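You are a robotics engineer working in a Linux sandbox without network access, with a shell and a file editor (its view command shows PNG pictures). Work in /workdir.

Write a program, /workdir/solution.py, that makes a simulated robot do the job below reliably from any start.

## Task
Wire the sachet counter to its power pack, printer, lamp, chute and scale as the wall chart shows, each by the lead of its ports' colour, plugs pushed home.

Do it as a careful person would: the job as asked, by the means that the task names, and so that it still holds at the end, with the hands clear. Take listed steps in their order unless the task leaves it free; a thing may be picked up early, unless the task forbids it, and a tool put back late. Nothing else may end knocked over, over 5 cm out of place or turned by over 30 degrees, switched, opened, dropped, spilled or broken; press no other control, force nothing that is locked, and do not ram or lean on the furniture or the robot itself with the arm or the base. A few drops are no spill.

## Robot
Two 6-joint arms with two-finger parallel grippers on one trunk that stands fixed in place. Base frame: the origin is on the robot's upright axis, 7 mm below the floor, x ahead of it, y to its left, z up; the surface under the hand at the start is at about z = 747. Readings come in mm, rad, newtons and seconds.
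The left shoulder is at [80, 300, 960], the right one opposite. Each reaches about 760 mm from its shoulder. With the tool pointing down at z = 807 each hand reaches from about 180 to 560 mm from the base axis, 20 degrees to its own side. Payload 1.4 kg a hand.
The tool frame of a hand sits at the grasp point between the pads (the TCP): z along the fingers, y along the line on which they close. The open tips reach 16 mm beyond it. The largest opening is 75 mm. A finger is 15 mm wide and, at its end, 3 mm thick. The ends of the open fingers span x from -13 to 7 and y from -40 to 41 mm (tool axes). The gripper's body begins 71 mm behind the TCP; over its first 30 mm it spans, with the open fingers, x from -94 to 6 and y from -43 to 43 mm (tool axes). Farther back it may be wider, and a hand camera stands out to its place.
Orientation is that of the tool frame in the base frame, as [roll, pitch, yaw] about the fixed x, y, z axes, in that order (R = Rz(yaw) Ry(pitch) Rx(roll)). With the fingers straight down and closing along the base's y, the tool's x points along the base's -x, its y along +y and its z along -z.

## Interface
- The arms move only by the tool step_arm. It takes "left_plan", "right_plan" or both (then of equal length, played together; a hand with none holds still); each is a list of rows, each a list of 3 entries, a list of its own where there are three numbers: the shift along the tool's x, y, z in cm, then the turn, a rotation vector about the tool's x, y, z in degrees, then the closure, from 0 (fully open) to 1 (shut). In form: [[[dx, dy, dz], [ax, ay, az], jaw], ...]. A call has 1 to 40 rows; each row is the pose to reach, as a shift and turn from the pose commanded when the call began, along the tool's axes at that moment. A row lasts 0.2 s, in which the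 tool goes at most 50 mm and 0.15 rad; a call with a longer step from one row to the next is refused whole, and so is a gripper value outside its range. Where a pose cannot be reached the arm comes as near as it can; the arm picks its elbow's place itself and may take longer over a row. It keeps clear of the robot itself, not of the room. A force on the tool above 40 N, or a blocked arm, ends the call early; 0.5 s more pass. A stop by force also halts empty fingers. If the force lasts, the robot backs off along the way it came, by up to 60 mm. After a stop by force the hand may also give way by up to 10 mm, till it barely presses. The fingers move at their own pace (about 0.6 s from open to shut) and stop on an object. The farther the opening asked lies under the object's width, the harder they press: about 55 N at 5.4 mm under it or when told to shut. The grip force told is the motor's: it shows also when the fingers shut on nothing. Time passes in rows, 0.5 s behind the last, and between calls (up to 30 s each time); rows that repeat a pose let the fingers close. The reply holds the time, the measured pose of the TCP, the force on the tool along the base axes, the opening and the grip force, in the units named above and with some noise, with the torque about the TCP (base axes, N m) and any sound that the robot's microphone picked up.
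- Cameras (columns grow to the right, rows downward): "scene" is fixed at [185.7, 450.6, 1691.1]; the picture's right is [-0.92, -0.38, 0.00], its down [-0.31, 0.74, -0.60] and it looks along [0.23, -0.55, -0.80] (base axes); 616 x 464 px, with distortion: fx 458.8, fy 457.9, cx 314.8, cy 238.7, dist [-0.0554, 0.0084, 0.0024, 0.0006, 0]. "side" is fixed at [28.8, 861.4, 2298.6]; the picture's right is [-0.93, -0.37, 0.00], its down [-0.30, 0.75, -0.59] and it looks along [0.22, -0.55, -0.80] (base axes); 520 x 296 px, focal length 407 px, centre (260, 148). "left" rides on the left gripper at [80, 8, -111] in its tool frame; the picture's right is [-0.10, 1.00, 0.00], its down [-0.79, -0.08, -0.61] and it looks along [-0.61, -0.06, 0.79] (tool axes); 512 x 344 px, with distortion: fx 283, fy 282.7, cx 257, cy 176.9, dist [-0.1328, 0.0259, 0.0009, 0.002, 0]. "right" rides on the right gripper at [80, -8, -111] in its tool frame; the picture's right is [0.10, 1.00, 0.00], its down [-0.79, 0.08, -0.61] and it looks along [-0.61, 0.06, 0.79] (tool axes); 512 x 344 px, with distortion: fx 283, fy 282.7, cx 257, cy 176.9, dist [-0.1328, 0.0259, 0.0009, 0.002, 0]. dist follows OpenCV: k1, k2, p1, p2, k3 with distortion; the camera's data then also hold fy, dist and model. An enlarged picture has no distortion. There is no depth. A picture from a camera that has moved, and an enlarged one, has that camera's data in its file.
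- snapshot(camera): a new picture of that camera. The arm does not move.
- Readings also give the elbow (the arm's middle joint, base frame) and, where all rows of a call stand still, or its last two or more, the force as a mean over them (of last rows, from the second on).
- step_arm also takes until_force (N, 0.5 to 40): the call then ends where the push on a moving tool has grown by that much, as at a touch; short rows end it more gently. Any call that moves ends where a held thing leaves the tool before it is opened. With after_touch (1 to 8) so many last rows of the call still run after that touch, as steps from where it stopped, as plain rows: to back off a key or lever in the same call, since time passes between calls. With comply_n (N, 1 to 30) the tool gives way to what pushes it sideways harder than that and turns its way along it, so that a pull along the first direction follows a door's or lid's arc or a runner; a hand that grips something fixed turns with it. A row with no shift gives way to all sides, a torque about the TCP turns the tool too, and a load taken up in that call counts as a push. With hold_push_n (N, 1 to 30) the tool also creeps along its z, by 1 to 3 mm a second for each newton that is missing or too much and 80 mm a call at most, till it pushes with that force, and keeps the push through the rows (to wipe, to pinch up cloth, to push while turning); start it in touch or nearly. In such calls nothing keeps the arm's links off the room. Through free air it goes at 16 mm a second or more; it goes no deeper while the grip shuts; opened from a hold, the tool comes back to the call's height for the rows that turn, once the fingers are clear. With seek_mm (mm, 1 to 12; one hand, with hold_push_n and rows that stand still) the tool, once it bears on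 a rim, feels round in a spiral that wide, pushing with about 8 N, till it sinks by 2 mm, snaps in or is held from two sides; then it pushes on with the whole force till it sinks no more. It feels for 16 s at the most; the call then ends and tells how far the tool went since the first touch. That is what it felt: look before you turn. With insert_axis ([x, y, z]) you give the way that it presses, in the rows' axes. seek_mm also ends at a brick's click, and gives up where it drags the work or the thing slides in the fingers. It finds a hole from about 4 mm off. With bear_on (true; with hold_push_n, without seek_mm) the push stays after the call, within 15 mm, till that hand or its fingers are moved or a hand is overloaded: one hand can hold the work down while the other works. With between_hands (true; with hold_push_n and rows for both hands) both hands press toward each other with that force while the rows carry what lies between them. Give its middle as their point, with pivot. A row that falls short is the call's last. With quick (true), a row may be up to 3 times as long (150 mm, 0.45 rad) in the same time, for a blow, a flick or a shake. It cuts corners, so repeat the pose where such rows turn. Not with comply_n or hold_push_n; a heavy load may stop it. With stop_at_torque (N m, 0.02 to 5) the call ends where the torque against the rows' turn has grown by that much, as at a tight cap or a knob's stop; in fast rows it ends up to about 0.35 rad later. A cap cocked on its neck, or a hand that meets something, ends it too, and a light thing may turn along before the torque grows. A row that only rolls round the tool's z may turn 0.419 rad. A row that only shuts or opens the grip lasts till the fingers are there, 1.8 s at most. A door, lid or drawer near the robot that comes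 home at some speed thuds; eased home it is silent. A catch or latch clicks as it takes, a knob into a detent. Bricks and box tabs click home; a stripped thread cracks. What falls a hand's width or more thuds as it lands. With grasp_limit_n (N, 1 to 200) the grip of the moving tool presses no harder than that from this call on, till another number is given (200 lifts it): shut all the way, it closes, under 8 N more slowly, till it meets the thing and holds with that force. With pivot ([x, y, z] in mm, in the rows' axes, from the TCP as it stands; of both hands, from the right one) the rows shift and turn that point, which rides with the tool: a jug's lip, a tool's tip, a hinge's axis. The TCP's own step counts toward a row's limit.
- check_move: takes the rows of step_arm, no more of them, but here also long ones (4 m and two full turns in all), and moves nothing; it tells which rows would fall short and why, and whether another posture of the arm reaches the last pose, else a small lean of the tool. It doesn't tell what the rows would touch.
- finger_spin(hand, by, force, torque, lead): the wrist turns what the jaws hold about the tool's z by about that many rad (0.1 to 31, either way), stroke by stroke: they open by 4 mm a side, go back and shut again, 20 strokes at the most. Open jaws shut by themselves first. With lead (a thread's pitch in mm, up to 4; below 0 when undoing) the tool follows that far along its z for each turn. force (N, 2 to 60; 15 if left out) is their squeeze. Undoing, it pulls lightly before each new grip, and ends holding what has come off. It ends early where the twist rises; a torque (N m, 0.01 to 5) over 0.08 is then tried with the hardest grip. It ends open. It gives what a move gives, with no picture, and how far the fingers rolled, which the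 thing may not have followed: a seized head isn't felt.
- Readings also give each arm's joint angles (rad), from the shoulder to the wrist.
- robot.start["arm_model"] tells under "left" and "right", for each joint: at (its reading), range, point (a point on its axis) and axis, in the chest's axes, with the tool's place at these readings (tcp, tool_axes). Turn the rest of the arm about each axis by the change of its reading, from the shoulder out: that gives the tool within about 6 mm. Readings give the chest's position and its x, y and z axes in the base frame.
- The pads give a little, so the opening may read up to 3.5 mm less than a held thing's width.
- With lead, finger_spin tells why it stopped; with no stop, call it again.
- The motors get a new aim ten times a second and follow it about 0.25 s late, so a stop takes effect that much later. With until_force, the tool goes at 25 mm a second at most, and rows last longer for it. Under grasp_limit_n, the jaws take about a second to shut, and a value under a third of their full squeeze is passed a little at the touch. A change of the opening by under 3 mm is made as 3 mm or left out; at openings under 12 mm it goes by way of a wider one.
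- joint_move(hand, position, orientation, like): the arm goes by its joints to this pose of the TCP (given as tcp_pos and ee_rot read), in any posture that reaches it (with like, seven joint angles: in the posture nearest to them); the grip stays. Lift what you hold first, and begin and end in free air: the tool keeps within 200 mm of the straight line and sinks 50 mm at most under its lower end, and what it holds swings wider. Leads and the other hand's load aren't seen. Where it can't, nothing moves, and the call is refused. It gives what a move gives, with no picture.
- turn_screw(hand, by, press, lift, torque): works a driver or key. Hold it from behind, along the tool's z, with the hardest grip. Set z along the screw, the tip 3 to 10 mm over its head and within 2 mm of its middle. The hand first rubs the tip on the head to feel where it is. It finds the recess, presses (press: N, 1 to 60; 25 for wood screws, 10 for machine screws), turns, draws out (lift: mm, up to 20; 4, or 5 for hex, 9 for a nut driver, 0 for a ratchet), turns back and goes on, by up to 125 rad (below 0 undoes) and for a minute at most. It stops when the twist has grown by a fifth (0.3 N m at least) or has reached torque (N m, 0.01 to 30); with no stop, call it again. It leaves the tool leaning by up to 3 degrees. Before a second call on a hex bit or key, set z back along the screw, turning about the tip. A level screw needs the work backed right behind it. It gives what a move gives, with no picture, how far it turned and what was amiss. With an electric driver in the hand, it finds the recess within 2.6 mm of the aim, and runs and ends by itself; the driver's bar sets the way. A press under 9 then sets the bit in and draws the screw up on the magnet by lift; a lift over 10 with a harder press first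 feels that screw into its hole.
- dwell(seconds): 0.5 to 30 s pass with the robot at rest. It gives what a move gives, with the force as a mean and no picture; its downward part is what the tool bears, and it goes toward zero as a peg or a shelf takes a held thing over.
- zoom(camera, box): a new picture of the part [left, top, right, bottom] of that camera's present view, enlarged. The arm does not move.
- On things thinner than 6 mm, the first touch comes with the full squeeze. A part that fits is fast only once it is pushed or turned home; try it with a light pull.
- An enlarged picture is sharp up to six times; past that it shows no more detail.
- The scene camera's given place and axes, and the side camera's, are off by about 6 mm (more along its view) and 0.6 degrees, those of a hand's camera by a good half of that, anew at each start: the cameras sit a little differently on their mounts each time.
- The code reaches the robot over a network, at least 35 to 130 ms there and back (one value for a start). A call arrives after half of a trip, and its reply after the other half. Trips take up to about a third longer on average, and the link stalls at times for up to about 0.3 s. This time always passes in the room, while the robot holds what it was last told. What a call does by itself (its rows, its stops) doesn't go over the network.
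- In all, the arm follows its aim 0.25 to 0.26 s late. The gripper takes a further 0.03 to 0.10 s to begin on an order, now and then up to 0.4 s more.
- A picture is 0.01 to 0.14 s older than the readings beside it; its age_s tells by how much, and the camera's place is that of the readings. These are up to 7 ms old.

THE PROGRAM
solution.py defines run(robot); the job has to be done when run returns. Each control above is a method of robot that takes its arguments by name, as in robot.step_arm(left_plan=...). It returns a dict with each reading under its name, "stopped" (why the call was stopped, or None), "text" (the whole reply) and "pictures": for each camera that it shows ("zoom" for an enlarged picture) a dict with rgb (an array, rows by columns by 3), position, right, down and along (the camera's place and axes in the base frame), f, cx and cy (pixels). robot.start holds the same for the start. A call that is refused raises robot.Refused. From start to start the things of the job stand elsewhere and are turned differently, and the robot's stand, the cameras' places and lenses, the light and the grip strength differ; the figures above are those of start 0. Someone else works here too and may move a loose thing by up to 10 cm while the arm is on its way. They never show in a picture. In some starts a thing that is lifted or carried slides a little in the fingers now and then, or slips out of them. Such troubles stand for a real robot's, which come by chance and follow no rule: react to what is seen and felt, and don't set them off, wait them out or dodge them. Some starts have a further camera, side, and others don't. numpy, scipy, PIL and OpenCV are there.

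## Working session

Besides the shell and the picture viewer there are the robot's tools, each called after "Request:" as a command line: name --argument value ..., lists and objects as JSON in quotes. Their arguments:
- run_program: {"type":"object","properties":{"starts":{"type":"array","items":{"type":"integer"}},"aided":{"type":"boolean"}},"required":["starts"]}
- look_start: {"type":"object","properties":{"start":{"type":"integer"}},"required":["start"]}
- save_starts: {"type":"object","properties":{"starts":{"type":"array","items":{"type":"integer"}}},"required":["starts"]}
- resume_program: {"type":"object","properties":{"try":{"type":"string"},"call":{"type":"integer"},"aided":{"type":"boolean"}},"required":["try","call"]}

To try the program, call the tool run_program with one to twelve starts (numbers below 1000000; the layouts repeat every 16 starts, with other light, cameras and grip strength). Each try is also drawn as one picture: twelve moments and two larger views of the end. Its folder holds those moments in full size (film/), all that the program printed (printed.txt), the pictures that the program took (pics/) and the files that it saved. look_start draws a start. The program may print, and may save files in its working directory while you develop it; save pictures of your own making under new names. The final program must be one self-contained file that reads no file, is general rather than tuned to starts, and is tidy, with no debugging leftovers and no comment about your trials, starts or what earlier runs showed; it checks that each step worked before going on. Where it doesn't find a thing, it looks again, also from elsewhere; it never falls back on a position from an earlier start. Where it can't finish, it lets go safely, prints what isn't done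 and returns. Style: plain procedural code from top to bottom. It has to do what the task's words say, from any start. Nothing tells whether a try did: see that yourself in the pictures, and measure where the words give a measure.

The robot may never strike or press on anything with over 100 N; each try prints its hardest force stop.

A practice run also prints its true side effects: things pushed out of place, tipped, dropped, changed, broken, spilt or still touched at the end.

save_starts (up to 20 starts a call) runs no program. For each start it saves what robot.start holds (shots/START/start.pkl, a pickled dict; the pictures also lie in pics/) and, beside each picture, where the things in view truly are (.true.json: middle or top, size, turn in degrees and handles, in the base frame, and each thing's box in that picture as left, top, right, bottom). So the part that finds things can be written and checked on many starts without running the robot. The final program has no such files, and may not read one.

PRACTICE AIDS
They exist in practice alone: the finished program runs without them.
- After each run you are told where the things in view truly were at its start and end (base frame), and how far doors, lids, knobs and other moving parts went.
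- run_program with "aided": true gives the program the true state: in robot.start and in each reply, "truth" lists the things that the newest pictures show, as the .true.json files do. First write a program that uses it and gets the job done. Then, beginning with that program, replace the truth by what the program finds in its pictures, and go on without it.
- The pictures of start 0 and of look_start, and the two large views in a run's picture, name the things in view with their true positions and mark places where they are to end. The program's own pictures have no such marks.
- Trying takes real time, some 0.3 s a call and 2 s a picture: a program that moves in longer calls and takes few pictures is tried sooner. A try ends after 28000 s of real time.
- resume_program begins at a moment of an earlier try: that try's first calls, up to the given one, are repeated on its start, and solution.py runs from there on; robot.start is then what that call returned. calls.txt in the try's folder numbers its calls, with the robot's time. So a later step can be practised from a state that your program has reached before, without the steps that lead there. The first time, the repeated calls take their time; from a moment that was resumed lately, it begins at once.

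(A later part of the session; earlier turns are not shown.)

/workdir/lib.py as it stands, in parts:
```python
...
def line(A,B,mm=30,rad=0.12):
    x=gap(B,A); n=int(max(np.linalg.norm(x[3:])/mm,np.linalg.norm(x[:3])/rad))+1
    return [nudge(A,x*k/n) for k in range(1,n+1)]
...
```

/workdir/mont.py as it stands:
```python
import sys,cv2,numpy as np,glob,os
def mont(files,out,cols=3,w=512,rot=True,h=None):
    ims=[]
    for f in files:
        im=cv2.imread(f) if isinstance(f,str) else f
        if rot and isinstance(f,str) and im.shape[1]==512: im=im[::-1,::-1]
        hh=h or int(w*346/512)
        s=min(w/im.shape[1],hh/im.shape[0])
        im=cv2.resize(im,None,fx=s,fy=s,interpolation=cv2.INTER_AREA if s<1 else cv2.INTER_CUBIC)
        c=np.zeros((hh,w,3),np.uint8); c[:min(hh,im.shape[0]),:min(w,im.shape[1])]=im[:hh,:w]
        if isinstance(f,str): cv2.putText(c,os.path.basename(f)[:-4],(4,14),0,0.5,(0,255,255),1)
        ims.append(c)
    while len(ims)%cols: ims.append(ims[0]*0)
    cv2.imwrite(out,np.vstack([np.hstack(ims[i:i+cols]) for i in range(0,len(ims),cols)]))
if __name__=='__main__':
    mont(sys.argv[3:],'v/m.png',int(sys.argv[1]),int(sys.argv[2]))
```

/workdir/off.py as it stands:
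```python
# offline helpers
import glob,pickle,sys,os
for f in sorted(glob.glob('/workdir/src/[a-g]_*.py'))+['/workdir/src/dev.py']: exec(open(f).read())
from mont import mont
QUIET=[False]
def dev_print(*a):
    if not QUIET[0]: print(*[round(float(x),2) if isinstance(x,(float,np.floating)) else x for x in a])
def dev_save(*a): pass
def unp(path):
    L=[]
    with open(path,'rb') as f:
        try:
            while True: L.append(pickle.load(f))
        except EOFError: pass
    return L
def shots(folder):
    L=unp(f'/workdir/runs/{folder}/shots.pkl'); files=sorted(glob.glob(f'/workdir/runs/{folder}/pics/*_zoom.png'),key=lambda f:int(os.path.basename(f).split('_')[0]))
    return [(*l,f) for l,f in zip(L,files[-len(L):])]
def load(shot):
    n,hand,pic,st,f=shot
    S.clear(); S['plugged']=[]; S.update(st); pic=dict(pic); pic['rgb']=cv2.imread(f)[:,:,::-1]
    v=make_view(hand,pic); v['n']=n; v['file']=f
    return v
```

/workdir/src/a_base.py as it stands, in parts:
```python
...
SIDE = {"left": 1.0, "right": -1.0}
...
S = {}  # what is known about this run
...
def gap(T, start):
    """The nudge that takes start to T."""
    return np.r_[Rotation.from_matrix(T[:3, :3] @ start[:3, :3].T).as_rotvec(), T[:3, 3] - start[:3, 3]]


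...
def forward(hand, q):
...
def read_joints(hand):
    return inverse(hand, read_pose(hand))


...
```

Request:
run_program --starts '[0,10,5,14]' --aided true

```text
start 0: the program crashed; ended at 73 s after 56 calls; force stops 0; side effects: none; picture: runs/009_start0/film.png
truly, at the start (base frame, mm): black lead middle [291.0, 24.0, 750.0]; black plug middle [366.0, 216.0, 753.0], turned -2.0 degrees; black plug middle [212.0, -173.0, 753.0], turned 161.0 degrees; white lead middle [375.0, 27.0, 749.0]; white plug middle [389.0, 238.0, 753.0], turned 11.0 degrees; white plug middle [320.0, -181.0, 753.0], turned 169.0 degrees; yellow lead middle [230.0, -98.0, 750.0]; yellow plug middle [181.0, -308.0, 753.0], turned 180.0 degrees; red lead middle [397.0, -138.0, 749.0]; red plug middle [445.0, 74.0, 753.0], turned -13.0 degrees; red plug middle [375.0, -354.0, 753.0], turned -180.0 degrees; blue lead middle [286.0, -120.0, 749.0]; blue plug middle [343.0, 85.0, 753.0], turned -8.0 degrees; blue plug middle [281.0, -327.0, 753.0], turned -162.0 degrees; large check weight middle [531.0, 323.0, 779.0], turned -12.0 degrees; large check weight middle [541.0, 376.0, 779.0], turned -12.0 degrees
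truly, at the end (base frame, mm): black lead middle [291.0, 24.0, 750.0]; black plug middle [366.0, 216.0, 753.0], turned -2.0 degrees; black plug middle [212.0, -173.0, 753.0], turned 161.0 degrees; white lead middle [375.0, 27.0, 749.0]; white plug middle [389.0, 238.0, 753.0], turned 11.0 degrees; white plug middle [320.0, -181.0, 753.0], turned 169.0 degrees; yellow lead middle [230.0, -98.0, 750.0]; yellow plug middle [181.0, -308.0, 753.0], turned 180.0 degrees; red lead middle [397.0, -138.0, 749.0]; red plug middle [445.0, 74.0, 753.0], turned -13.0 degrees; red plug middle [375.0, -354.0, 753.0], turned -180.0 degrees; blue lead middle [286.0, -120.0, 749.0]; blue plug middle [343.0, 85.0, 753.0], turned -8.0 degrees; blue plug middle [281.0, -327.0, 753.0], turned -162.0 degrees; large check weight middle [531.0, 323.0, 779.0], turned -12.0 degrees; large check weight middle [541.0, 376.0, 779.0], turned -12.0 degrees
Traceback (most recent call last):
  File "solution.py", line 935, in run
    get_ready(robot)
    ~~~~~~~~~^^^^^^^
  File "solution.py", line 692, in get_ready
    park(hand)
    ~~~~^^^^^^
  File "solution.py", line 668, in park
    travel(hand, true_pose(hand, park_joints(hand)))
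    ~~~~~~^^^^^^^^^^^^^^^^^^^^^^^^^^^^^^^^^^^^^^^^^^
  File "solution.py", line 659, in travel
    raise Trouble("the %s arm was stopped on its way" % hand)
<run_path>.Trouble: the right arm was stopped on its way

start 10: the program crashed; ended at 196 s after 138 calls; force stops 0; side effects: none; picture: runs/009_start10/film.png
truly, at the start (base frame, mm): black lead middle [276.0, 40.0, 736.0]; black plug middle [308.0, 248.0, 737.0], turned -15.0 degrees; black plug middle [330.0, -157.0, 738.0], turned -142.0 degrees; white lead middle [460.0, 3.0, 734.0]; white plug middle [481.0, 214.0, 737.0], turned 18.0 degrees; white plug middle [459.0, -211.0, 737.0], turned -171.0 degrees; yellow lead middle [269.0, 5.0, 733.0]; yellow plug middle [268.0, 220.0, 737.0], turned -12.0 degrees; yellow plug middle [267.0, -210.0, 737.0], turned 170.0 degrees; red lead middle [440.0, 142.0, 733.0]; red plug middle [413.0, 355.0, 737.0], turned 16.0 degrees; red plug middle [408.0, -70.0, 737.0], turned 161.0 degrees; blue lead middle [358.0, -20.0, 733.0]; blue plug middle [368.0, 197.0, 737.0], turned -3.0 degrees; blue plug middle [348.0, -237.0, 737.0], turned 177.0 degrees
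truly, at the end (base frame, mm): black lead middle [280.0, 41.0, 733.0]; black plug middle [308.0, 248.0, 737.0], turned -15.0 degrees; black plug middle [333.0, -158.0, 737.0], turned -152.0 degrees; white lead middle [460.0, 3.0, 734.0]; white plug middle [481.0, 214.0, 737.0], turned 18.0 degrees; white plug middle [459.0, -211.0, 737.0], turned -171.0 degrees; yellow lead middle [333.0, 45.0, 743.0]; yellow plug middle [266.0, 245.0, 737.0], turned 4.0 degrees; yellow plug middle [482.0, -86.0, 771.0], turned -96.0 degrees; red lead middle [440.0, 142.0, 733.0]; red plug middle [413.0, 355.0, 737.0], turned 16.0 degrees; red plug middle [408.0, -70.0, 737.0], turned 161.0 degrees; blue lead middle [358.0, -20.0, 733.0]; blue plug middle [368.0, 197.0, 737.0], turned -3.0 degrees; blue plug middle [348.0, -237.0, 737.0], turned 177.0 degrees
Traceback (most recent call last):
  File "solution.py", line 948, in run
    one(*best[1:])
    ~~~^^^^^^^^^^^
  File "solution.py", line 897, in one
    travel(hand, shifted(goal, z=8)); state(hand, "hover0"); settle(hand, goal); state(hand, "hover"); dev_print("goal", goal[:3, 3])
    ~~~~~~^^^^^^^^^^^^^^^^^^^^^^^^^^
  File "solution.py", line 657, in travel
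    raise Trouble("no clear way for the %s arm" % hand)
<run_path>.Trouble: no clear way for the left arm

start 5: the program crashed; ended at 250 s after 184 calls; force stops 1, the hardest at 40 N; side effects: none; picture: runs/009_start5/film.png
truly, at the start (base frame, mm): black lead middle [270.0, 15.0, 746.0]; black plug middle [326.0, 224.0, 748.0], turned -14.0 degrees; black plug middle [231.0, -196.0, 748.0], turned 176.0 degrees; white lead middle [397.0, -49.0, 744.0]; white plug middle [421.0, 165.0, 748.0], turned -7.0 degrees; white plug middle [372.0, -263.0, 748.0], turned 173.0 degrees; yellow lead middle [268.0, -96.0, 745.0]; yellow plug middle [279.0, 121.0, 748.0], turned -3.0 degrees; yellow plug middle [228.0, -309.0, 748.0], turned 162.0 degrees; red lead middle [412.0, 37.0, 747.0]; red plug middle [504.0, 226.0, 748.0], turned -28.0 degrees; red plug middle [435.0, -155.0, 749.0], turned -141.0 degrees; blue lead middle [374.0, -92.0, 745.0]; blue plug middle [369.0, 118.0, 748.0], turned 29.0 degrees; blue plug middle [285.0, -267.0, 748.0], turned 107.0 degrees; large check weight middle [528.0, 357.0, 774.0], turned -6.0 degrees
truly, at the end (base frame, mm): black lead middle [361.0, 86.0, 754.0]; black plug middle [320.0, 253.0, 749.0], turned 0.0 degrees; black plug middle [487.0, 74.0, 783.0], turned -96.0 degrees; white lead middle [398.0, -49.0, 744.0]; white plug middle [421.0, 165.0, 748.0], turned -7.0 degrees; white plug middle [372.0, -263.0, 748.0], turned 173.0 degrees; yellow lead middle [300.0, -102.0, 749.0]; yellow plug middle [462.0, 29.0, 749.0], turned 105.0 degrees; yellow plug middle [201.0, -291.0, 749.0], turned -18.0 degrees; red lead middle [411.0, 40.0, 749.0]; red plug middle [487.0, 239.0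, 749.0], turned 148.0 degrees; red plug middle [413.0, -171.0, 749.0], turned 16.0 degrees; blue lead middle [375.0, -91.0, 745.0]; blue plug middle [374.0, 120.0, 748.0], turned 26.0 degrees; blue plug middle [285.0, -267.0, 748.0], turned 108.0 degrees; large check weight middle [528.0, 357.0, 774.0], turned -6.0 degrees
Traceback (most recent call last):
  File "solution.py", line 947, in run
    best = max(options, key=lambda o: o[0]); dev_print("choose", best[1], best[2], best[3][:3, 3], best[4], len(options))
ValueError: max() iterable argument is empty

start 14: the program crashed; ended at 274 s after 218 calls; force stops 1, the hardest at 40 N; side effects: none; picture: runs/009_start14/film.png
truly, at the start (base frame, mm): black lead middle [405.0, 67.0, 749.0]; black plug middle [353.0, 261.0, 751.0], turned -23.0 degrees; black plug middle [416.0, -135.0, 751.0], turned 157.0 degrees; white lead middle [348.0, -17.0, 747.0]; white plug middle [366.0, 198.0, 751.0], turned -5.0 degrees; white plug middle [334.0, -232.0, 751.0], turned 177.0 degrees; yellow lead middle [308.0, -97.0, 747.0]; yellow plug middle [284.0, 119.0, 751.0], turned 9.0 degrees; yellow plug middle [328.0, -315.0, 751.0], turned -174.0 degrees; red lead middle [440.0, -95.0, 747.0]; red plug middle [479.0, 118.0, 751.0], turned -10.0 degrees; red plug middle [359.0, -293.0, 751.0], turned 145.0 degrees; blue lead middle [346.0, -70.0, 749.0]; blue plug middle [315.0, 129.0, 752.0], turned 29.0 degrees; large check weight middle [530.0, 343.0, 776.0], turned -9.0 degrees; large check weight middle [538.0, 397.0, 776.0], turned -9.0 degrees
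truly, at the end (base frame, mm): black lead middle [410.0, 111.0, 756.0]; black plug middle [507.0, 258.0, 785.0], turned -99.0 degrees; black plug middle [410.0, -98.0, 751.0], turned -170.0 degrees; white lead middle [348.0, -17.0, 747.0]; white plug middle [366.0, 198.0, 751.0], turned -5.0 degrees; yellow lead middle [299.0, -57.0, 748.0]; yellow plug middle [284.0, 151.0, 751.0], turned -7.0 degrees; yellow plug middle [423.0, -208.0, 754.0], turned -108.0 degrees; red lead middle [440.0, -95.0, 747.0]; red plug middle [479.0, 118.0, 751.0], turned -10.0 degrees; red plug middle [359.0, -293.0, 751.0], turned 145.0 degrees; blue lead middle [333.0, -57.0, 750.0]; blue plug middle [314.0, 138.0, 752.0], turned 36.0 degrees; blue plug middle [227.0, -232.0, 751.0], turned 128.0 degrees; large check weight middle [530.0, 343.0, 776.0], turned -9.0 degrees; large check weight middle [538.0, 397.0, 776.0], turned -9.0 degrees
Traceback (most recent call last):
  File "solution.py", line 948, in run
    one(*best[1:])
    ~~~^^^^^^^^^^^
  File "solution.py", line 917, in one
    settle(hand, shifted(pre, x=-8), tries=2); settle(hand, shifted(pre, x=-3), tries=3); state(hand, "near")
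    ~~~~~~^^^^^^^^^^^^^^^^^^^^^^^^^^^^^^^^^^^
  File "solution.py", line 239, in settle
    raise Trouble("the %s arm was stopped" % hand)
<run_path>.Trouble: the right arm was stopped
```

```bash
cd /workdir; tail -n 1 runs/009_start0/log.txt | cut -c1-250; for s in 10 5; do echo == $s; sed -n '/choose/,$p' runs/009_start$s/log.txt | grep -v "  plug \|survey room" | cut -c1-330; done
```

```text
[72.8|56]    >> ["right hand out of reach, approached as far as the arm can: row 2 (row 2: the arm would meet the robot's body; short by 22.0 mm and 0.052 rad)"]
== 10
[98.4|74] choose left yellow [-227.  -304.   -30.5] 7 3
[112.8|80] hover0 at [-230.77 -303.82   -3.5 ] aim-at [ 2.9  -1.23  9.76] pitch 48.75 F [1.2, -1.8, -0.4] w 27.0 0.2 None
[117.0|85] hover at [-225.78 -307.43    1.14] aim-at [ 1.68 -7.62 14.15] pitch 50.49 F [-2.3, 1.8, -0.1] w 27.0 0.1 None
[117.0|85] goal [-227.87 -305.05   -1.74]
[119.1|88] low at [-227.77 -304.75  -13.88] aim-at [-2.11  3.77 -9.52] pitch 49.9 F [1.1, -0.5, 0.6] w 27.0 0.0 None
[119.9|89] down 3 at [-227.44 -305.12  -17.08] aim-at [ 0.94 -1.61 -5.07] pitch 50.19 F [-1.9, 2.4, 2.5] w 27.0 0.1 None
[120.8|90] down 0 at [-227.11 -307.83  -16.2 ] aim-at [ -2.77  -0.2  -10.39] pitch 50.77 F [-1.0, 2.7, 1.6] w 27.0 0.1 None
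[121.5|91] down -2 at [-228.23 -308.01  -17.9 ] aim-at [ -1.05   5.5  -17.49] pitch 50.87 F [-2.0, 4.6, 3.9] w 27.0 0.2 None
[122.8|93] shut at [-229.58 -308.28  -17.8 ] aim-at [  0.3    5.76 -17.59] pitch 50.87 F [-2.2, 3.5, 3.2] w 11.7 55.0 None
[124.7|95] lifted at [-229.27 -304.14   24.11] aim-at [ 1.41 -0.91  9.15] pitch 49.84 F [0.9, -1.4, -2.8] w 11.3 54.5 None
[124.7|96] truth [-225.86 -298.9    12.05  -94.86   89.  ]
[129.2|97] carried at [ -94.2  -173.62   37.08] aim-at [ 3.2   3.51 -3.32] pitch 49.96 F [-1.6, 1.7, -0.1] w 11.3 55.0 None
[134.9|103] pre at [ -57.07 -168.11    6.72] aim-at [ 3.62 -5.48 13.33] pitch 49.81 F [-0.7, 2.5, -0.8] w 11.3 55.1 None
[134.9|104] plate 4 [ 0.9  -1.18] 0.36 1.0
[134.9|104] plate 7 [ 0.01 -1.2 ] 0.14 0.29
[134.9|104] plate 8 [-0.03 -0.52] 0.39 0.79
[138.7|109] near at [ -43.57 -170.06    8.48] aim-at [ 1.16  1.05 -3.21] pitch 49.55 F [-1.9, 2.8, 1.3] w 11.3 55.1 None
[138.7|109] truth [ -44.89 -170.66    3.05    0.14   90.  ]
[156.2|111]    >> ['the left tool went since the first touch: [7.5, 0.1, 0.8]']
[156.2|111] sought at [ -12.2  -168.52   13.41] aim-at [-30.22  -0.48  -8.14] pitch 47.16 F [-11.7, 2.2, 3.4] w 11.7 55.0 None
[156.2|111] seat [ -27.   -170.11    8.76]
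[157.5|113] open at [ -12.21 -173.51   13.46] aim-at [ 0.64  5.77 -0.05] pitch 46.91 F [-8.8, 0.3, 0.0] w 24.7 0.1 None
[157.5|113] truth [ -17.87 -170.08    6.05   -2.86   90.  ]
[184.9|134] choose left black [-164.  -252.   -30.5] 0 1
== 5
[90.8|72] choose right yellow [-230.   125.   -30.5] 2 2
[103.1|77] hover0 at [-230.28  124.04   11.12] aim-at [-1.59 -3.99 -4.86] pitch 50.13 F [1.1, 0.1, 0.5] w 27.0 0.1 None
[105.7|80] hover at [-231.47  120.08   -1.86] aim-at [3.88 4.27 8.23] pitch 49.74 F [0.4, 0.0, -0.5] w 27.0 0.0 None
[105.7|80] goal [-231.87  120.05   -1.74]
[108.3|84] low at [-231.52  121.2   -12.81] aim-at [ 1.23  0.9  -2.64] pitch 50.13 F [-1.0, -1.0, 0.5] w 27.0 0.0 None
[109.0|85] down 3 at [-230.8   122.88  -16.12] aim-at [-2.6  -7.14 -9.06] pitch 50.76 F [0.2, 0.0, 2.8] w 27.0 0.0 None
[109.8|86] down 0 at [-231.1   122.71  -16.43] aim-at [ -4.26 -11.15 -15.17] pitch 50.88 F [-0.8, -0.6, 3.9] w 27.0 0.2 None
[110.6|87] down -2 at [-229.93  125.51  -17.37] aim-at [ -3.63  -9.66 -17.32] pitch 51.22 F [-1.5, -3.4, 5.7] w 27.0 0.1 None
[111.8|89] shut at [-229.45  126.26  -16.68] aim-at [ -4.12 -10.42 -18.01] pitch 51.45 F [-0.2, -0.1, 2.9] w 11.4 53.1 None
[113.6|91] lifted at [-233.36  117.47   25.66] aim-at [1.5  2.58 7.61] pitch 49.52 F [1.0, 0.9, -2.4] w 11.4 53.1 None
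[113.6|92] truth [-233.31  118.35   16.04   95.45   88.  ]
[118.0|93] carried at [-94.85   2.51  36.27] aim-at [ 3.85 -2.51 -2.5 ] pitch 49.65 F [-1.0, -2.1, 0.7] w 11.4 52.6 None
[122.6|98] pre at [-55.4    0.18   9.12] aim-at [ 4.5   5.52 10.07] pitch 50.17 F [1.3, 0.4, -0.8] w 11.4 53.1 None
[122.6|99] plate 0 [-0.72 -0.59] 0.81 0.35
[122.6|99] plate 1 [-0.5  -0.74] 0.82 0.94
[122.6|99] plate 2 [-0.68 -0.22] 0.52 0.34
[122.6|99] plate 3 [-0.44 -0.8 ] 0.88 1.0
[122.6|99] plate 4 [-0.59 -0.39] 0.9 0.3
[125.4|103] near at [-44.1    0.4    9.27] aim-at [ 3.78  1.04 -1.98] pitch 50.05 F [-2.5, -0.9, 0.3] w 11.4 52.6 None
[125.4|103] truth [-45.56   6.91   5.04   1.45  90.  ]
[144.6|105]    >> ['the right tool went since the first touch: [1.1, 0.3, -2.2]']
[144.6|105] sought at [-23.24   2.01   0.4 ] aim-at [-17.07  -0.56   6.9 ] pitch 44.33 F [-12.4, 0.7, 1.0] w 11.4 53.5 None
[144.6|105] seat [-27.    -0.     8.76]
[145.8|107] open at [-22.11   4.74   2.51] aim-at [-0.61 -3.36 -2.11] pitch 44.6 F [-9.7, 2.1, 0.9] w 25.1 0.1 None
[145.8|107] truth [-30.46  16.07 -23.96  18.45  89.  ]
[170.1|128] choose left black [-226.  -191.   -30.5] 0 1
[184.5|134] hover0 at [-228.32 -181.4     0.48] aim-at [ 2.82 -0.34  5.79] pitch 49.23 F [0.8, -1.7, 0.2] w 27.0 0.0 None
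[188.4|139] hover at [-226.59 -179.49   -3.54] aim-at [-0.44  0.17  4.44] pitch 49.91 F [2.1, -1.4, -0.4] w 27.0 0.1 None
[188.4|139] goal [-225.5  -181.74   -1.74]
[190.3|142] low at [-225.08 -181.54  -14.16] aim-at [ 0.1   3.26 -8.68] pitch 50.15 F [-1.3, 1.9, 1.0] w 27.0 0.1 None
[191.0|143] down 3 at [-226.22 -181.76  -15.88] aim-at [ -0.81   1.66 -10.34] pitch 50.1 F [-3.0, 4.0, 1.8] w 27.0 0.1 None
[191.9|144] down 0 at [-222.24 -187.23  -15.69] aim-at [  0.52   4.31 -14.9 ] pitch 50.64 F [1.3, -0.3, 0.1] w 27.0 0.0 None
[192.6|145] down -2 at [-221.82 -186.59  -18.34] aim-at [ -5.22  12.19 -22.96] pitch 50.73 F [1.0, -0.5, 4.8] w 27.0 0.3 None
[194.3|147] shut at [-221.58 -187.35  -18.02] aim-at [ -5.46  12.95 -23.28] pitch 50.85 F [-0.2, -1.0, 2.2] w 11.8 53.1 None
[196.3|149] lifted at [-229.58 -177.54   21.12] aim-at [ 4.08 -4.2  12.15] pitch 49.83 F [2.2, -2.2, -1.4] w 11.8 53.2 None
[196.3|150] truth [-228.07 -176.93   15.04 -117.55   86.  ]
[202.3|152] carried at [-89.96  96.46  30.06] aim-at [2.96 3.55 3.7 ] pitch 49.18 F [1.4, -1.1, -0.3] w 11.8 53.4 None
[204.4|154] pre at [-52.33 100.4    8.91] aim-at [ 1.72  0.72 -4.12] pitch 50.19 F [-1.8, 0.1, 1.3] w 11.8 52.8 None
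[204.4|155] plate 0 [0.42 0.2 ] 0.53 0.35
[204.4|155] plate 1 [0.14 0.15] 0.96 0.95
[204.4|155] plate 2 [0.07 0.19] 0.98 0.41
[204.4|155] plate 6 [-0.38  0.14] 0.95 0.4
[206.8|159] near at [-39.75  99.83   9.14] aim-at [ 4.15 -1.38  7.  ] pitch 50.05 F [-0.1, 0.2, -1.0] w 11.8 53.2 None
[206.8|159] truth [-33.7  106.7    9.04   1.45  88.  ]
[225.6|161]    >> ['the left tool went since the first touch: [5.3, 1.0, 1.5]']
[225.6|161] sought at [-20.51 101.35  12.05] aim-at [-15.1   -2.9    4.09] pitch 44.25 F [-10.0, 2.7, -3.4] w 11.8 53.5 None
[225.6|161] seat [-27.   100.     8.76]
[226.5|163]    >> ['stopped in row 1 (left hand): the force on the tool passed its limit at 40 N (the readings are from after the stop); the commanded pose is now the measured one']
[226.5|163] open at [-21.62  99.43  12.2 ] aim-at [0.09 0.21 0.  ] pitch 43.55 F [-0.8, -0.9, 0.3] w 25.1 0.0 stopped in row 1 (left hand): the force on the tool passed its limit at 40 N (the readings are from after the stop); the commanded pose is now the measured one
[226.5|163] truth [-19.68 107.28  10.04   0.45  87.  ]
```

```bash
cd /workdir; cat > sh.py <<'E'
exec(open('off.py').read())
files=[]
for a in sys.argv[3:]:
    r,rng=a.split(':'); L=shots(r)
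    for part in rng.split(','):
        lo,hi=(part.split('-')*2)[:2]
        for s in L:
            if int(lo)<=s[0]<=int(hi):
                im=cv2.imread(s[4])[::-1,::-1].copy(); cv2.putText(im,str(s[0]),(4,22),0,0.8,(0,255,255),2); files.append(im)
mont(files,'v/m.png',int(sys.argv[1]),int(sys.argv[2]))
E
python3 sh.py 4 390 009_start10:76-119 009_start5:107-113
```

```text
(no output)
```

View /workdir/v/m.png

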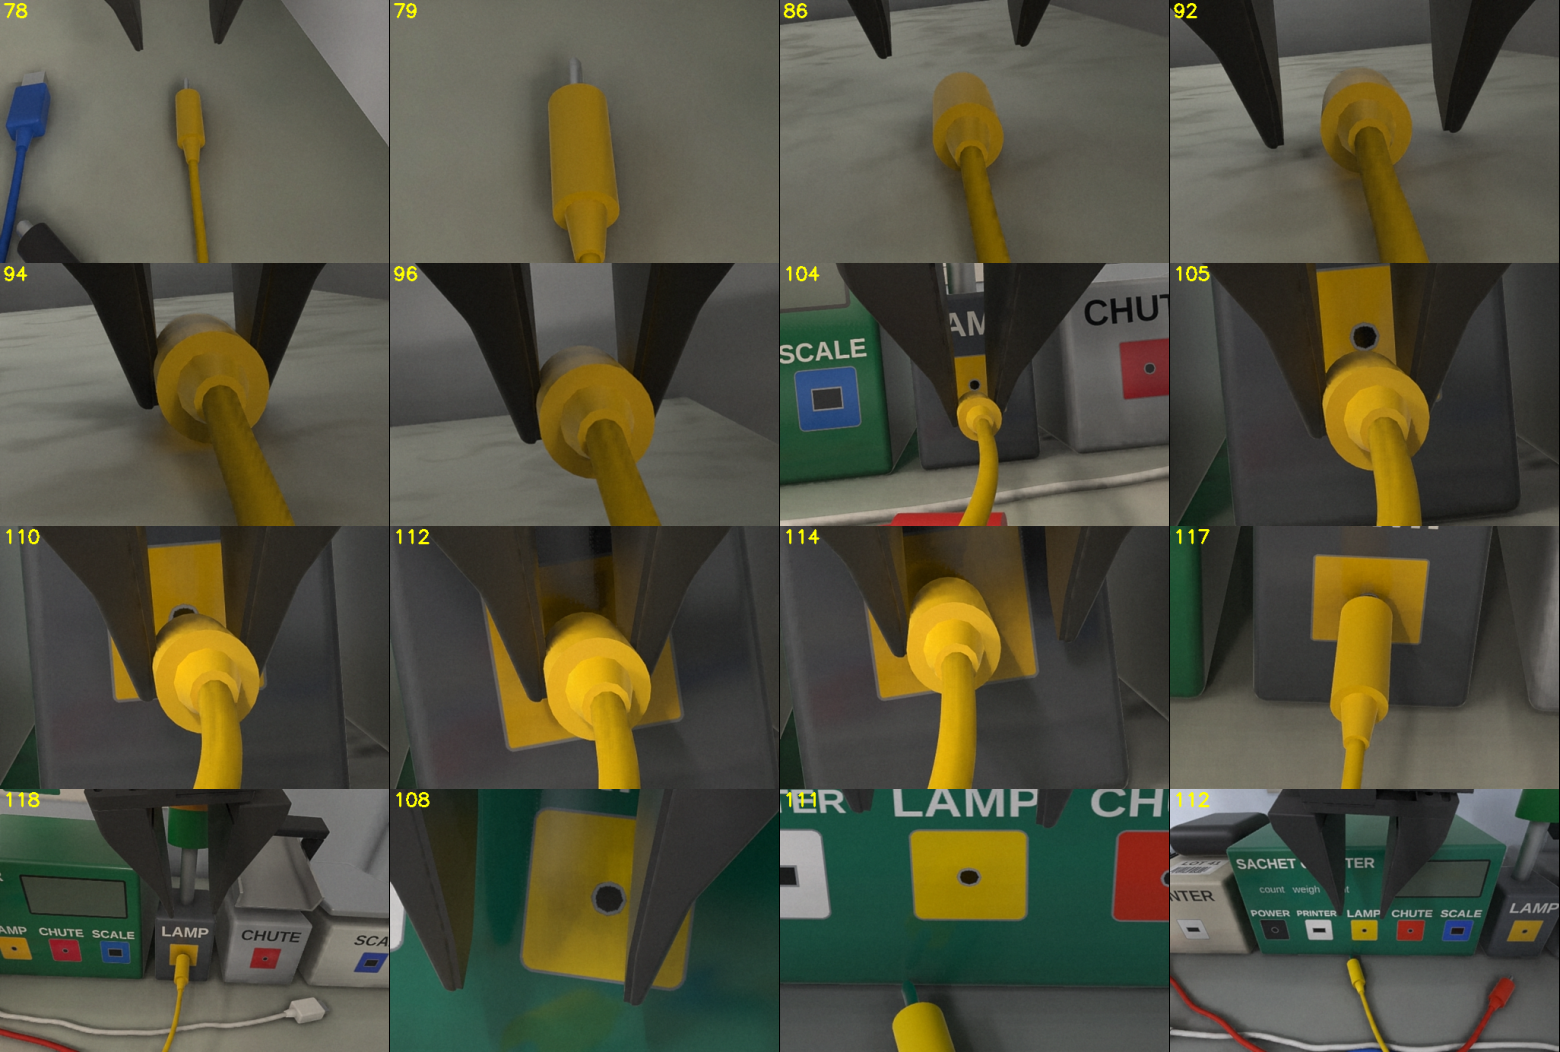

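```bash
cd /workdir; export OMP_NUM_THREADS=1 OPENBLAS_NUM_THREADS=1; sed -n '/choose/,$p' runs/009_start14/log.txt | grep "choose\|>>\|near\|sought\|open\|seat\|truth\|shut" | cut -c1-200; cat > t14.py <<'E'
exec(open('off.py').read())
def jac(hand,q):
    T=forward(hand,q); return np.array([gap(forward(hand,q+1e-5*e),T)/1e-5 for e in np.eye(6)]).T
im=np.full((600,1200,3),255,np.uint8)
for r,col in [('009_start10',(255,0,0)),('009_start5',(0,150,0)),('009_start14',(0,0,255))]:
    L=unp(f'runs/{r}/replies.pkl'); X=[];Y=[]
    for (n0,a0,r0),(n,aim,rep) in zip(L,L[1:]):
        S['reply']=rep
        for h in SIDE:
            if np.abs(aim[h]-a0[h]).max()<1e-6: continue
            q=read_joints(h); W=np.r_[np.array(rep[h+'_torque']),np.array(rep[h+'_wrist_force'])/1000]
            X.append(aim[h]-q); Y.append(-jac(h,q).T@W)
    X=np.array(X);Y=np.array(Y)
    for j in range(6):
        print(r,j,np.polyfit(X[:,j],Y[:,j],1),round(np.corrcoef(X[:,j],Y[:,j])[0,1],2),end=' | ')
        sy=[60,60,60,400,400,1000][j]
        for x,y in zip(X[:,j],Y[:,j]): cv2.circle(im,(int(j%3*400+200+x*6000),int(j//3*300+150-y*sy)),2,col,-1)
    print()
for j in range(6):
    cv2.line(im,(j%3*400+200,j//3*300),(j%3*400+200,j//3*300+290),(0,0,0));cv2.line(im,(j%3*400+140,j//3*300+150),(j%3*400+260,j//3*300+150),(0,0,0))
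cv2.imwrite('v/m.png',im)
E
python3 t14.py
```

```text
[90.5|70] choose left black [-167.   278.   -30.5] 5 4
[107.4|86] shut at [-173.26  262.34  -23.  ] aim-at [ 3.59  1.28 -1.37] pitch 50.01 F [-0.9, 0.8, 0.0] w 11.6 57.5 None
[109.1|89] truth [-168.75  282.24   23.8    75.22   90.  ]
[123.4|103] near at [-39.56 297.57   8.9 ] aim-at [ 1.06 -2.44 -3.75] pitch 49.74 F [-1.6, -1.0, 2.6] w 11.6 57.3 None
[123.4|103] truth [-22.18 302.98   7.8    1.22  90.  ]
[138.2|105]    >> ['the left tool went since the first touch: [10.6, -1.4, 1.8]', 'heard: snap', 'stopped in row 3 (left hand): it sank and bears again, or is held from two sides; the commanded pose i
[138.2|105] sought at [-27.24 297.02   8.79] aim-at [-11.26  -1.9   -3.64] pitch 34.81 F [4.4, -1.0, -5.3] w 11.6 57.2 stopped in row 3 (left hand): it sank and bears again, or is held from two sides;
[138.2|105] seat [-27.   297.89   8.76]
[140.2|107] open at [-27.39 297.3    8.68] aim-at [0.1  0.5  0.11] pitch 34.8 F [0.0, -0.1, 0.5] w 24.4 0.2 None
[140.2|107] truth [-12.98 302.45   6.8    0.22  90.  ]
[161.5|127] choose right yellow [-106.  -295.   -30.5] 7 3
[180.2|145] shut at [-111.55 -285.88  -22.66] aim-at [ 6.26 -3.72 -3.31] pitch 50.28 F [-1.0, 2.7, 6.2] w 11.6 57.4 None
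[181.9|148] truth [-107.   -293.31   19.8   -74.78   90.  ]
[195.8|162] near at [ -45.98 -169.33    6.33] aim-at [14.01  2.24 14.19] pitch 49.26 F [-1.2, 0.4, -1.1] w 11.6 56.9 None
[195.8|162] truth [ -31.3  -165.21    1.8     0.22   90.  ]
[214.3|164]    >> ['the right tool went since the first touch: [3.1, -1.4, 0.2]']
[214.3|164] sought at [ -32.46 -169.45    4.56] aim-at [ 0.49  2.36 15.97] pitch 34.93 F [-15.9, 0.4, 6.1] w 11.6 56.9 None
[214.3|164] seat [ -27.   -170.13    8.76]
[215.6|166] open at [ -19.79 -171.62    8.97] aim-at [-12.32   1.4   -4.41] pitch 37.97 F [-11.8, 0.2, -1.5] w 24.4 0.4 None
[215.6|166] truth [ -23.25 -170.68  -24.2    -8.78   85.  ]
[237.1|186] choose right yellow [-220.   156.   -30.5] 2 2
[260.5|205] shut at [-139.46  179.57    8.12] aim-at [-89.07 -31.03 -22.49] pitch 56.03 F [-0.6, -0.3, 1.4] w 0.0 43.6 None
[262.2|208] truth [-215.89  159.12  -27.2    92.22   90.  ]
[273.8|218]    >> ['stopped in row 1 (right hand): the force on the tool passed its limit at 40 N (the readings are from after the stop); the commanded pose is now the measured one']
009_start10 0 [-0.31 -0.07] -0.13 | 009_start10 1 [ 0.34 -0.09] 0.28 | 009_start10 2 [-1.08 -0.25] -0.59 | 009_start10 3 [ 0.32 -0.17] 0.3 | 009_start10 4 [0.09 0.02] 0.16 | 009_start10 5 [-0.07 -0.  ] -0.37 | 
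009_start5 0 [-0.18 -0.13] -0.09 | 009_start5 1 [ 0.28 -0.01] 0.14 | 009_start5 2 [-0.95 -0.21] -0.34 | 009_start5 3 [ 0.14 -0.12] 0.12 | 009_start5 4 [0.05 0.05] 0.1 | 009_start5 5 [-0.04 -0.01] -0.28 | 
009_start14 0 [-0.16 -0.24] -0.04 | 009_start14 1 [0.14 0.16] 0.03 | 009_start14 2 [-1.04 -0.21] -0.34 | 009_start14 3 [ 0.21 -0.13] 0.2 | 009_start14 4 [ 0.13 -0.02] 0.17 | 009_start14 5 [-0.02  0.01] -0.12 | 
```

View /workdir/v/m.png

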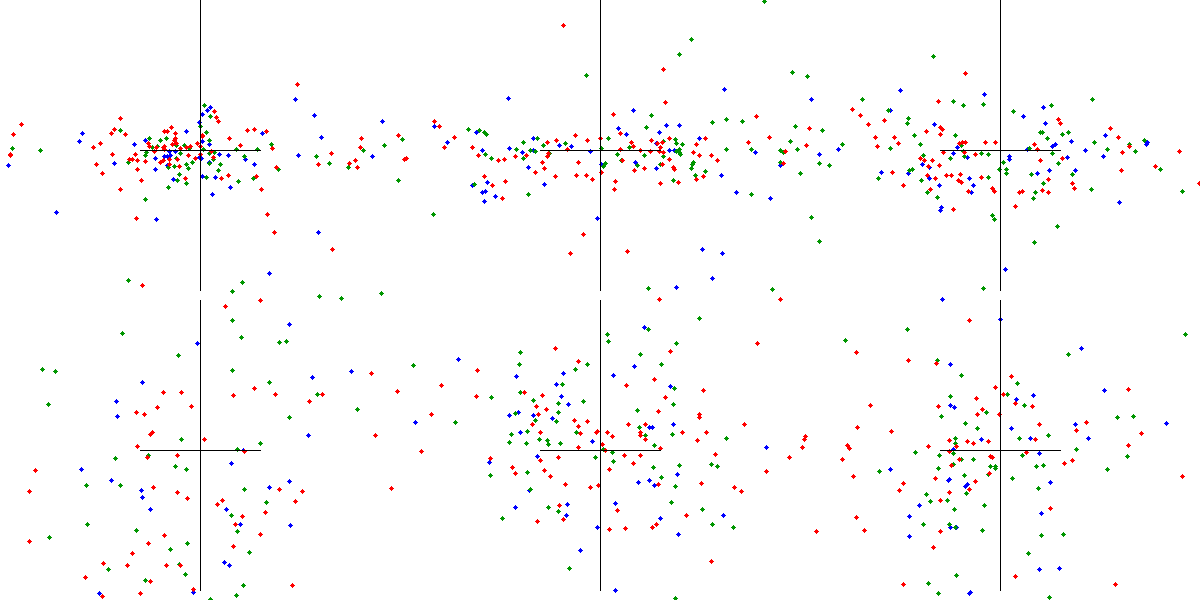

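```bash
cd /workdir; sed -n '/186\] choose/,$p' runs/009_start14/log.txt | cut -c1-190; python3 - <<'E'
exec(open('off.py').read())
for n,aim,rep in unp('runs/009_start14/replies.pkl'):
    if 187<=n<=203:
        S['reply']=rep; print(n,read_joints('right'),(aim['right']-read_joints('right'))*1000,rep['right_wrist_force'])
E
python3 sh.py 4 390 009_start14:189-210,104-112
```

```text
[237.1|186] choose right yellow [-220.   156.   -30.5] 2 2
[247.5|189]   plug yellow [-220.  162.] 95 0.83
[249.9|191] hover0 at [-133.55  182.56   33.54] aim-at [-85.32 -33.51 -27.27] pitch 56.0 F [0.5, 1.0, -0.3] w 27.0 0.0 None
[254.3|196] hover at [-141.74  175.1    24.06] aim-at [-90.5  -33.78 -22.33] pitch 54.93 F [0.6, -0.2, -0.5] w 27.0 0.1 None
[254.3|196] goal [-218.87  149.05   -1.74]
[256.8|200] low at [-141.95  176.03   16.87] aim-at [-89.51 -34.7  -26.93] pitch 55.39 F [-0.7, -1.3, 1.0] w 27.0 0.1 None
[257.6|201] down 3 at [-142.98  173.5     7.86] aim-at [-88.44 -32.08 -22.84] pitch 54.43 F [-1.1, -1.6, -0.4] w 27.0 0.0 None
[258.4|202] down 0 at [-142.25  173.07    4.87] aim-at [-89.15 -31.59 -22.8 ] pitch 54.25 F [-1.2, -2.5, 0.0] w 27.0 0.1 None
[259.2|203] down -2 at [-139.01  179.57    9.6 ] aim-at [-89.52 -31.04 -23.98] pitch 56.13 F [-1.3, -0.4, 0.8] w 27.0 0.0 None
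[260.5|205] shut at [-139.46  179.57    8.12] aim-at [-89.07 -31.03 -22.49] pitch 56.03 F [-0.6, -0.3, 1.4] w 0.0 43.6 None
[262.2|207] lifted at [-136.02  177.36   49.49] aim-at [-82.84 -28.31 -16.23] pitch 56.17 F [1.5, 1.1, -2.5] w 0.0 43.9 None
[262.2|208] truth [-215.89  159.12  -27.2    92.22   90.  ]
[266.9|209] carried at [-25.68  25.44  77.45] aim-at [-65.32 -25.44 -43.69] pitch 65.62 F [1.1, 0.1, 0.3] w 0.0 44.1 None
[272.7|215] pre at [-13.13  18.31  67.63] aim-at [-53.79 -38.24 -83.15] pitch 65.03 F [-29.3, -3.4, 18.3] w 0.0 43.6 None
[272.7|216] plate 0 [0.94 0.64] 0.54 0.44
[272.7|216] plate 1 [1.13 1.19] 0.46 1.0
[272.7|216] plate 2 [0.7  0.97] 0.6 1.0
[272.7|216] plate 3 [0.28 0.94] 0.58 1.0
[272.7|216] plate 4 [0.13 1.44] 0.44 0.58
[273.8|218]    >> ['stopped in row 1 (right hand): the force on the tool passed its limit at 40 N (the readings are from after the stop); the commanded pose is now the measured one']
187 [ 0.84 -0.09  2.18  0.43  1.78  0.04] [-1087.4   -295.69  -359.14   848.84  -313.32  -260.01] [-0.3, 0.2, -0.7]
188 [ 1.05  0.79  1.27  0.52  1.69 -0.36] [-243.77 -832.71  787.42  193.75 -108.53  390.99] [-0.4, -2.4, 0.2]
191 [ 0.95  0.72  1.84 -0.4   1.34 -0.49] [ 153.68   57.3  -494.66 1062.    131.15  209.33] [0.5, 1.0, -0.3]
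192 [ 0.95  0.72  1.87 -0.41  1.32 -0.48] [  70.01  -63.87  128.24   57.07 -105.19  172.93] [0.2, -0.7, 1.1]
193 [ 0.95  0.72  1.87 -0.41  1.32 -0.48] [  78.2   -72.51  156.72   63.01 -128.46  193.42] [0.5, 0.2, -0.1]
194 [ 0.95  0.72  1.87 -0.41  1.32 -0.48] [  79.1   -72.51  156.72   63.01 -128.46  193.42] [-0.8, -0.1, 0.1]
195 [ 0.95  0.72  1.87 -0.41  1.32 -0.48] [  79.69  -72.51  156.72   63.01 -128.46  193.42] [-0.4, 1.2, 0.3]
196 [ 0.95  0.72  1.87 -0.41  1.32 -0.48] [  79.69  -72.51  156.72   63.01 -128.46  193.42] [0.6, -0.2, -0.5]
198 [ 0.95  0.74  1.87 -0.46  1.31 -0.48] [  80.73  -93.05  155.78  111.68 -120.49  194.26] [-0.5, -1.3, 2.3]
199 [ 0.95  0.74  1.87 -0.44  1.31 -0.48] [  82.75  -57.56  155.09   17.02 -118.16  193.41] [-1.8, -1.1, 1.2]
200 [ 0.95  0.74  1.87 -0.44  1.31 -0.48] [  82.67  -58.71  154.72   57.37 -117.44  192.91] [-0.7, -1.3, 1.0]
201 [ 0.95  0.76  1.87 -0.44  1.31 -0.48] [  82.32  -76.43  155.96   56.29 -117.57  193.18] [-1.1, -1.6, -0.4]
202 [ 0.95  0.76  1.87 -0.44  1.3  -0.48] [  84.21  -69.12  158.39   42.96 -116.52  193.17] [-1.2, -2.5, 0.0]
203 [ 0.95  0.77  1.86 -0.47  1.3  -0.48] [  83.89  -66.28  164.73   68.32 -116.37  193.65] [-1.3, -0.4, 0.8]
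```

View /workdir/v/m.png

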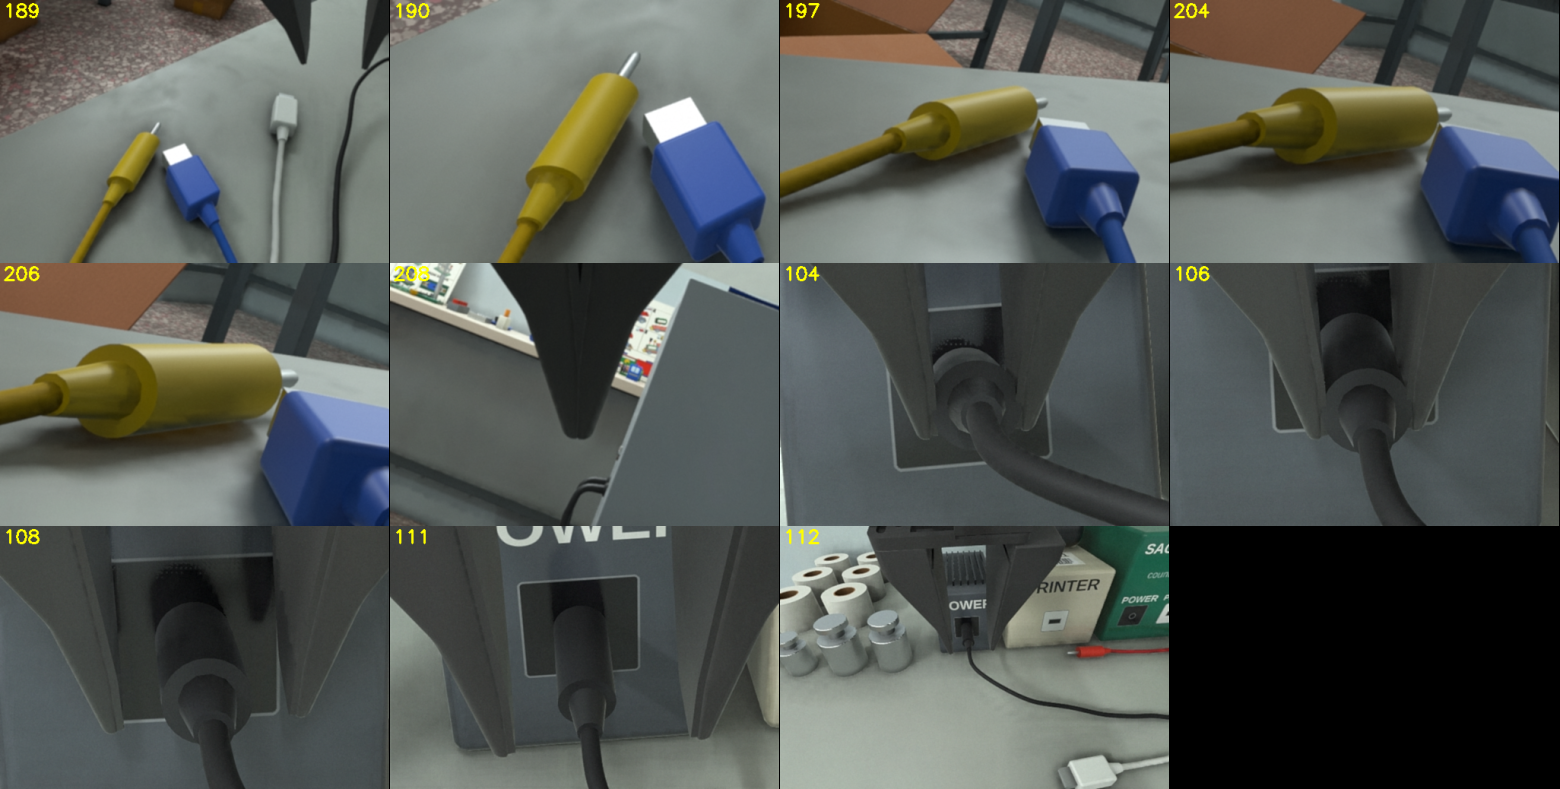

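```bash
cd /workdir; export OMP_NUM_THREADS=1 OPENBLAS_NUM_THREADS=1; cat > t14.py <<'E'
exec(open('off.py').read())
def jac(hand,q):
    T=forward(hand,q); return np.array([gap(forward(hand,q+1e-5*e),T)/1e-5 for e in np.eye(6)]).T
im=np.full((600,1200,3),255,np.uint8)
for r,col,nmax in [('009_start10',(255,0,0),110),('009_start5',(0,150,0),104),('009_start14',(0,0,255),163)]:
    L=unp(f'runs/{r}/replies.pkl'); X=[];Y=[];H=[]
    for (n,a0,rep),(n1,aim,r1) in zip(L,L[1:]):
        S['reply']=rep
        for h in SIDE:
            if np.abs(aim[h]-a0[h]).max()<1e-6 or n>=nmax: continue
            q=read_joints(h); W=np.r_[np.array(rep[h+'_torque']),np.array(rep[h+'_wrist_force'])/1000]
            X.append(aim[h]-q); Y.append(-jac(h,q).T@W); H.append(h)
    X=np.array(X);Y=np.array(Y)
    for j in range(6):
        print(j,np.polyfit(X[:,j],Y[:,j],1),round(np.corrcoef(X[:,j],Y[:,j])[0,1],2),end=' | ')
        sy=[50,50,50,120,300,1000][j]
        for x,y,h in zip(X[:,j],Y[:,j],H): cv2.circle(im,(int(j%3*400+200+x*4000),int(j//3*300+150-y*sy)),2,col,-1 if h=='left' else 1)
    print()
for j in range(6):
    cv2.line(im,(j%3*400+200,j//3*300),(j%3*400+200,j//3*300+290),(0,0,0));cv2.line(im,(j%3*400+160,j//3*300+150),(j%3*400+240,j//3*300+150),(0,0,0))
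cv2.imwrite('v/m.png',im)
E
python3 t14.py
```

```text
0 [13.46  0.03] 0.2 | 1 [ 6.13 -0.1 ] 0.22 | 2 [49.73  0.  ] 0.76 | 3 [-15.23  -0.14] -0.39 | 4 [-1.94 -0.01] -0.13 | 5 [4.85 0.01] 0.4 | 
0 [13.51  0.02] 0.31 | 1 [15.2  -0.03] 0.42 | 2 [36.63 -0.03] 0.68 | 3 [ 0.08 -0.04] 0.0 | 4 [-2.82  0.  ] -0.26 | 5 [2.22 0.01] 0.33 | 
0 [10.32  0.04] 0.27 | 1 [11.99  0.01] 0.38 | 2 [25.12  0.09] 0.56 | 3 [ 1.01 -0.06] 0.05 | 4 [-3.87  0.01] -0.34 | 5 [1.22 0.02] 0.27 | 
```

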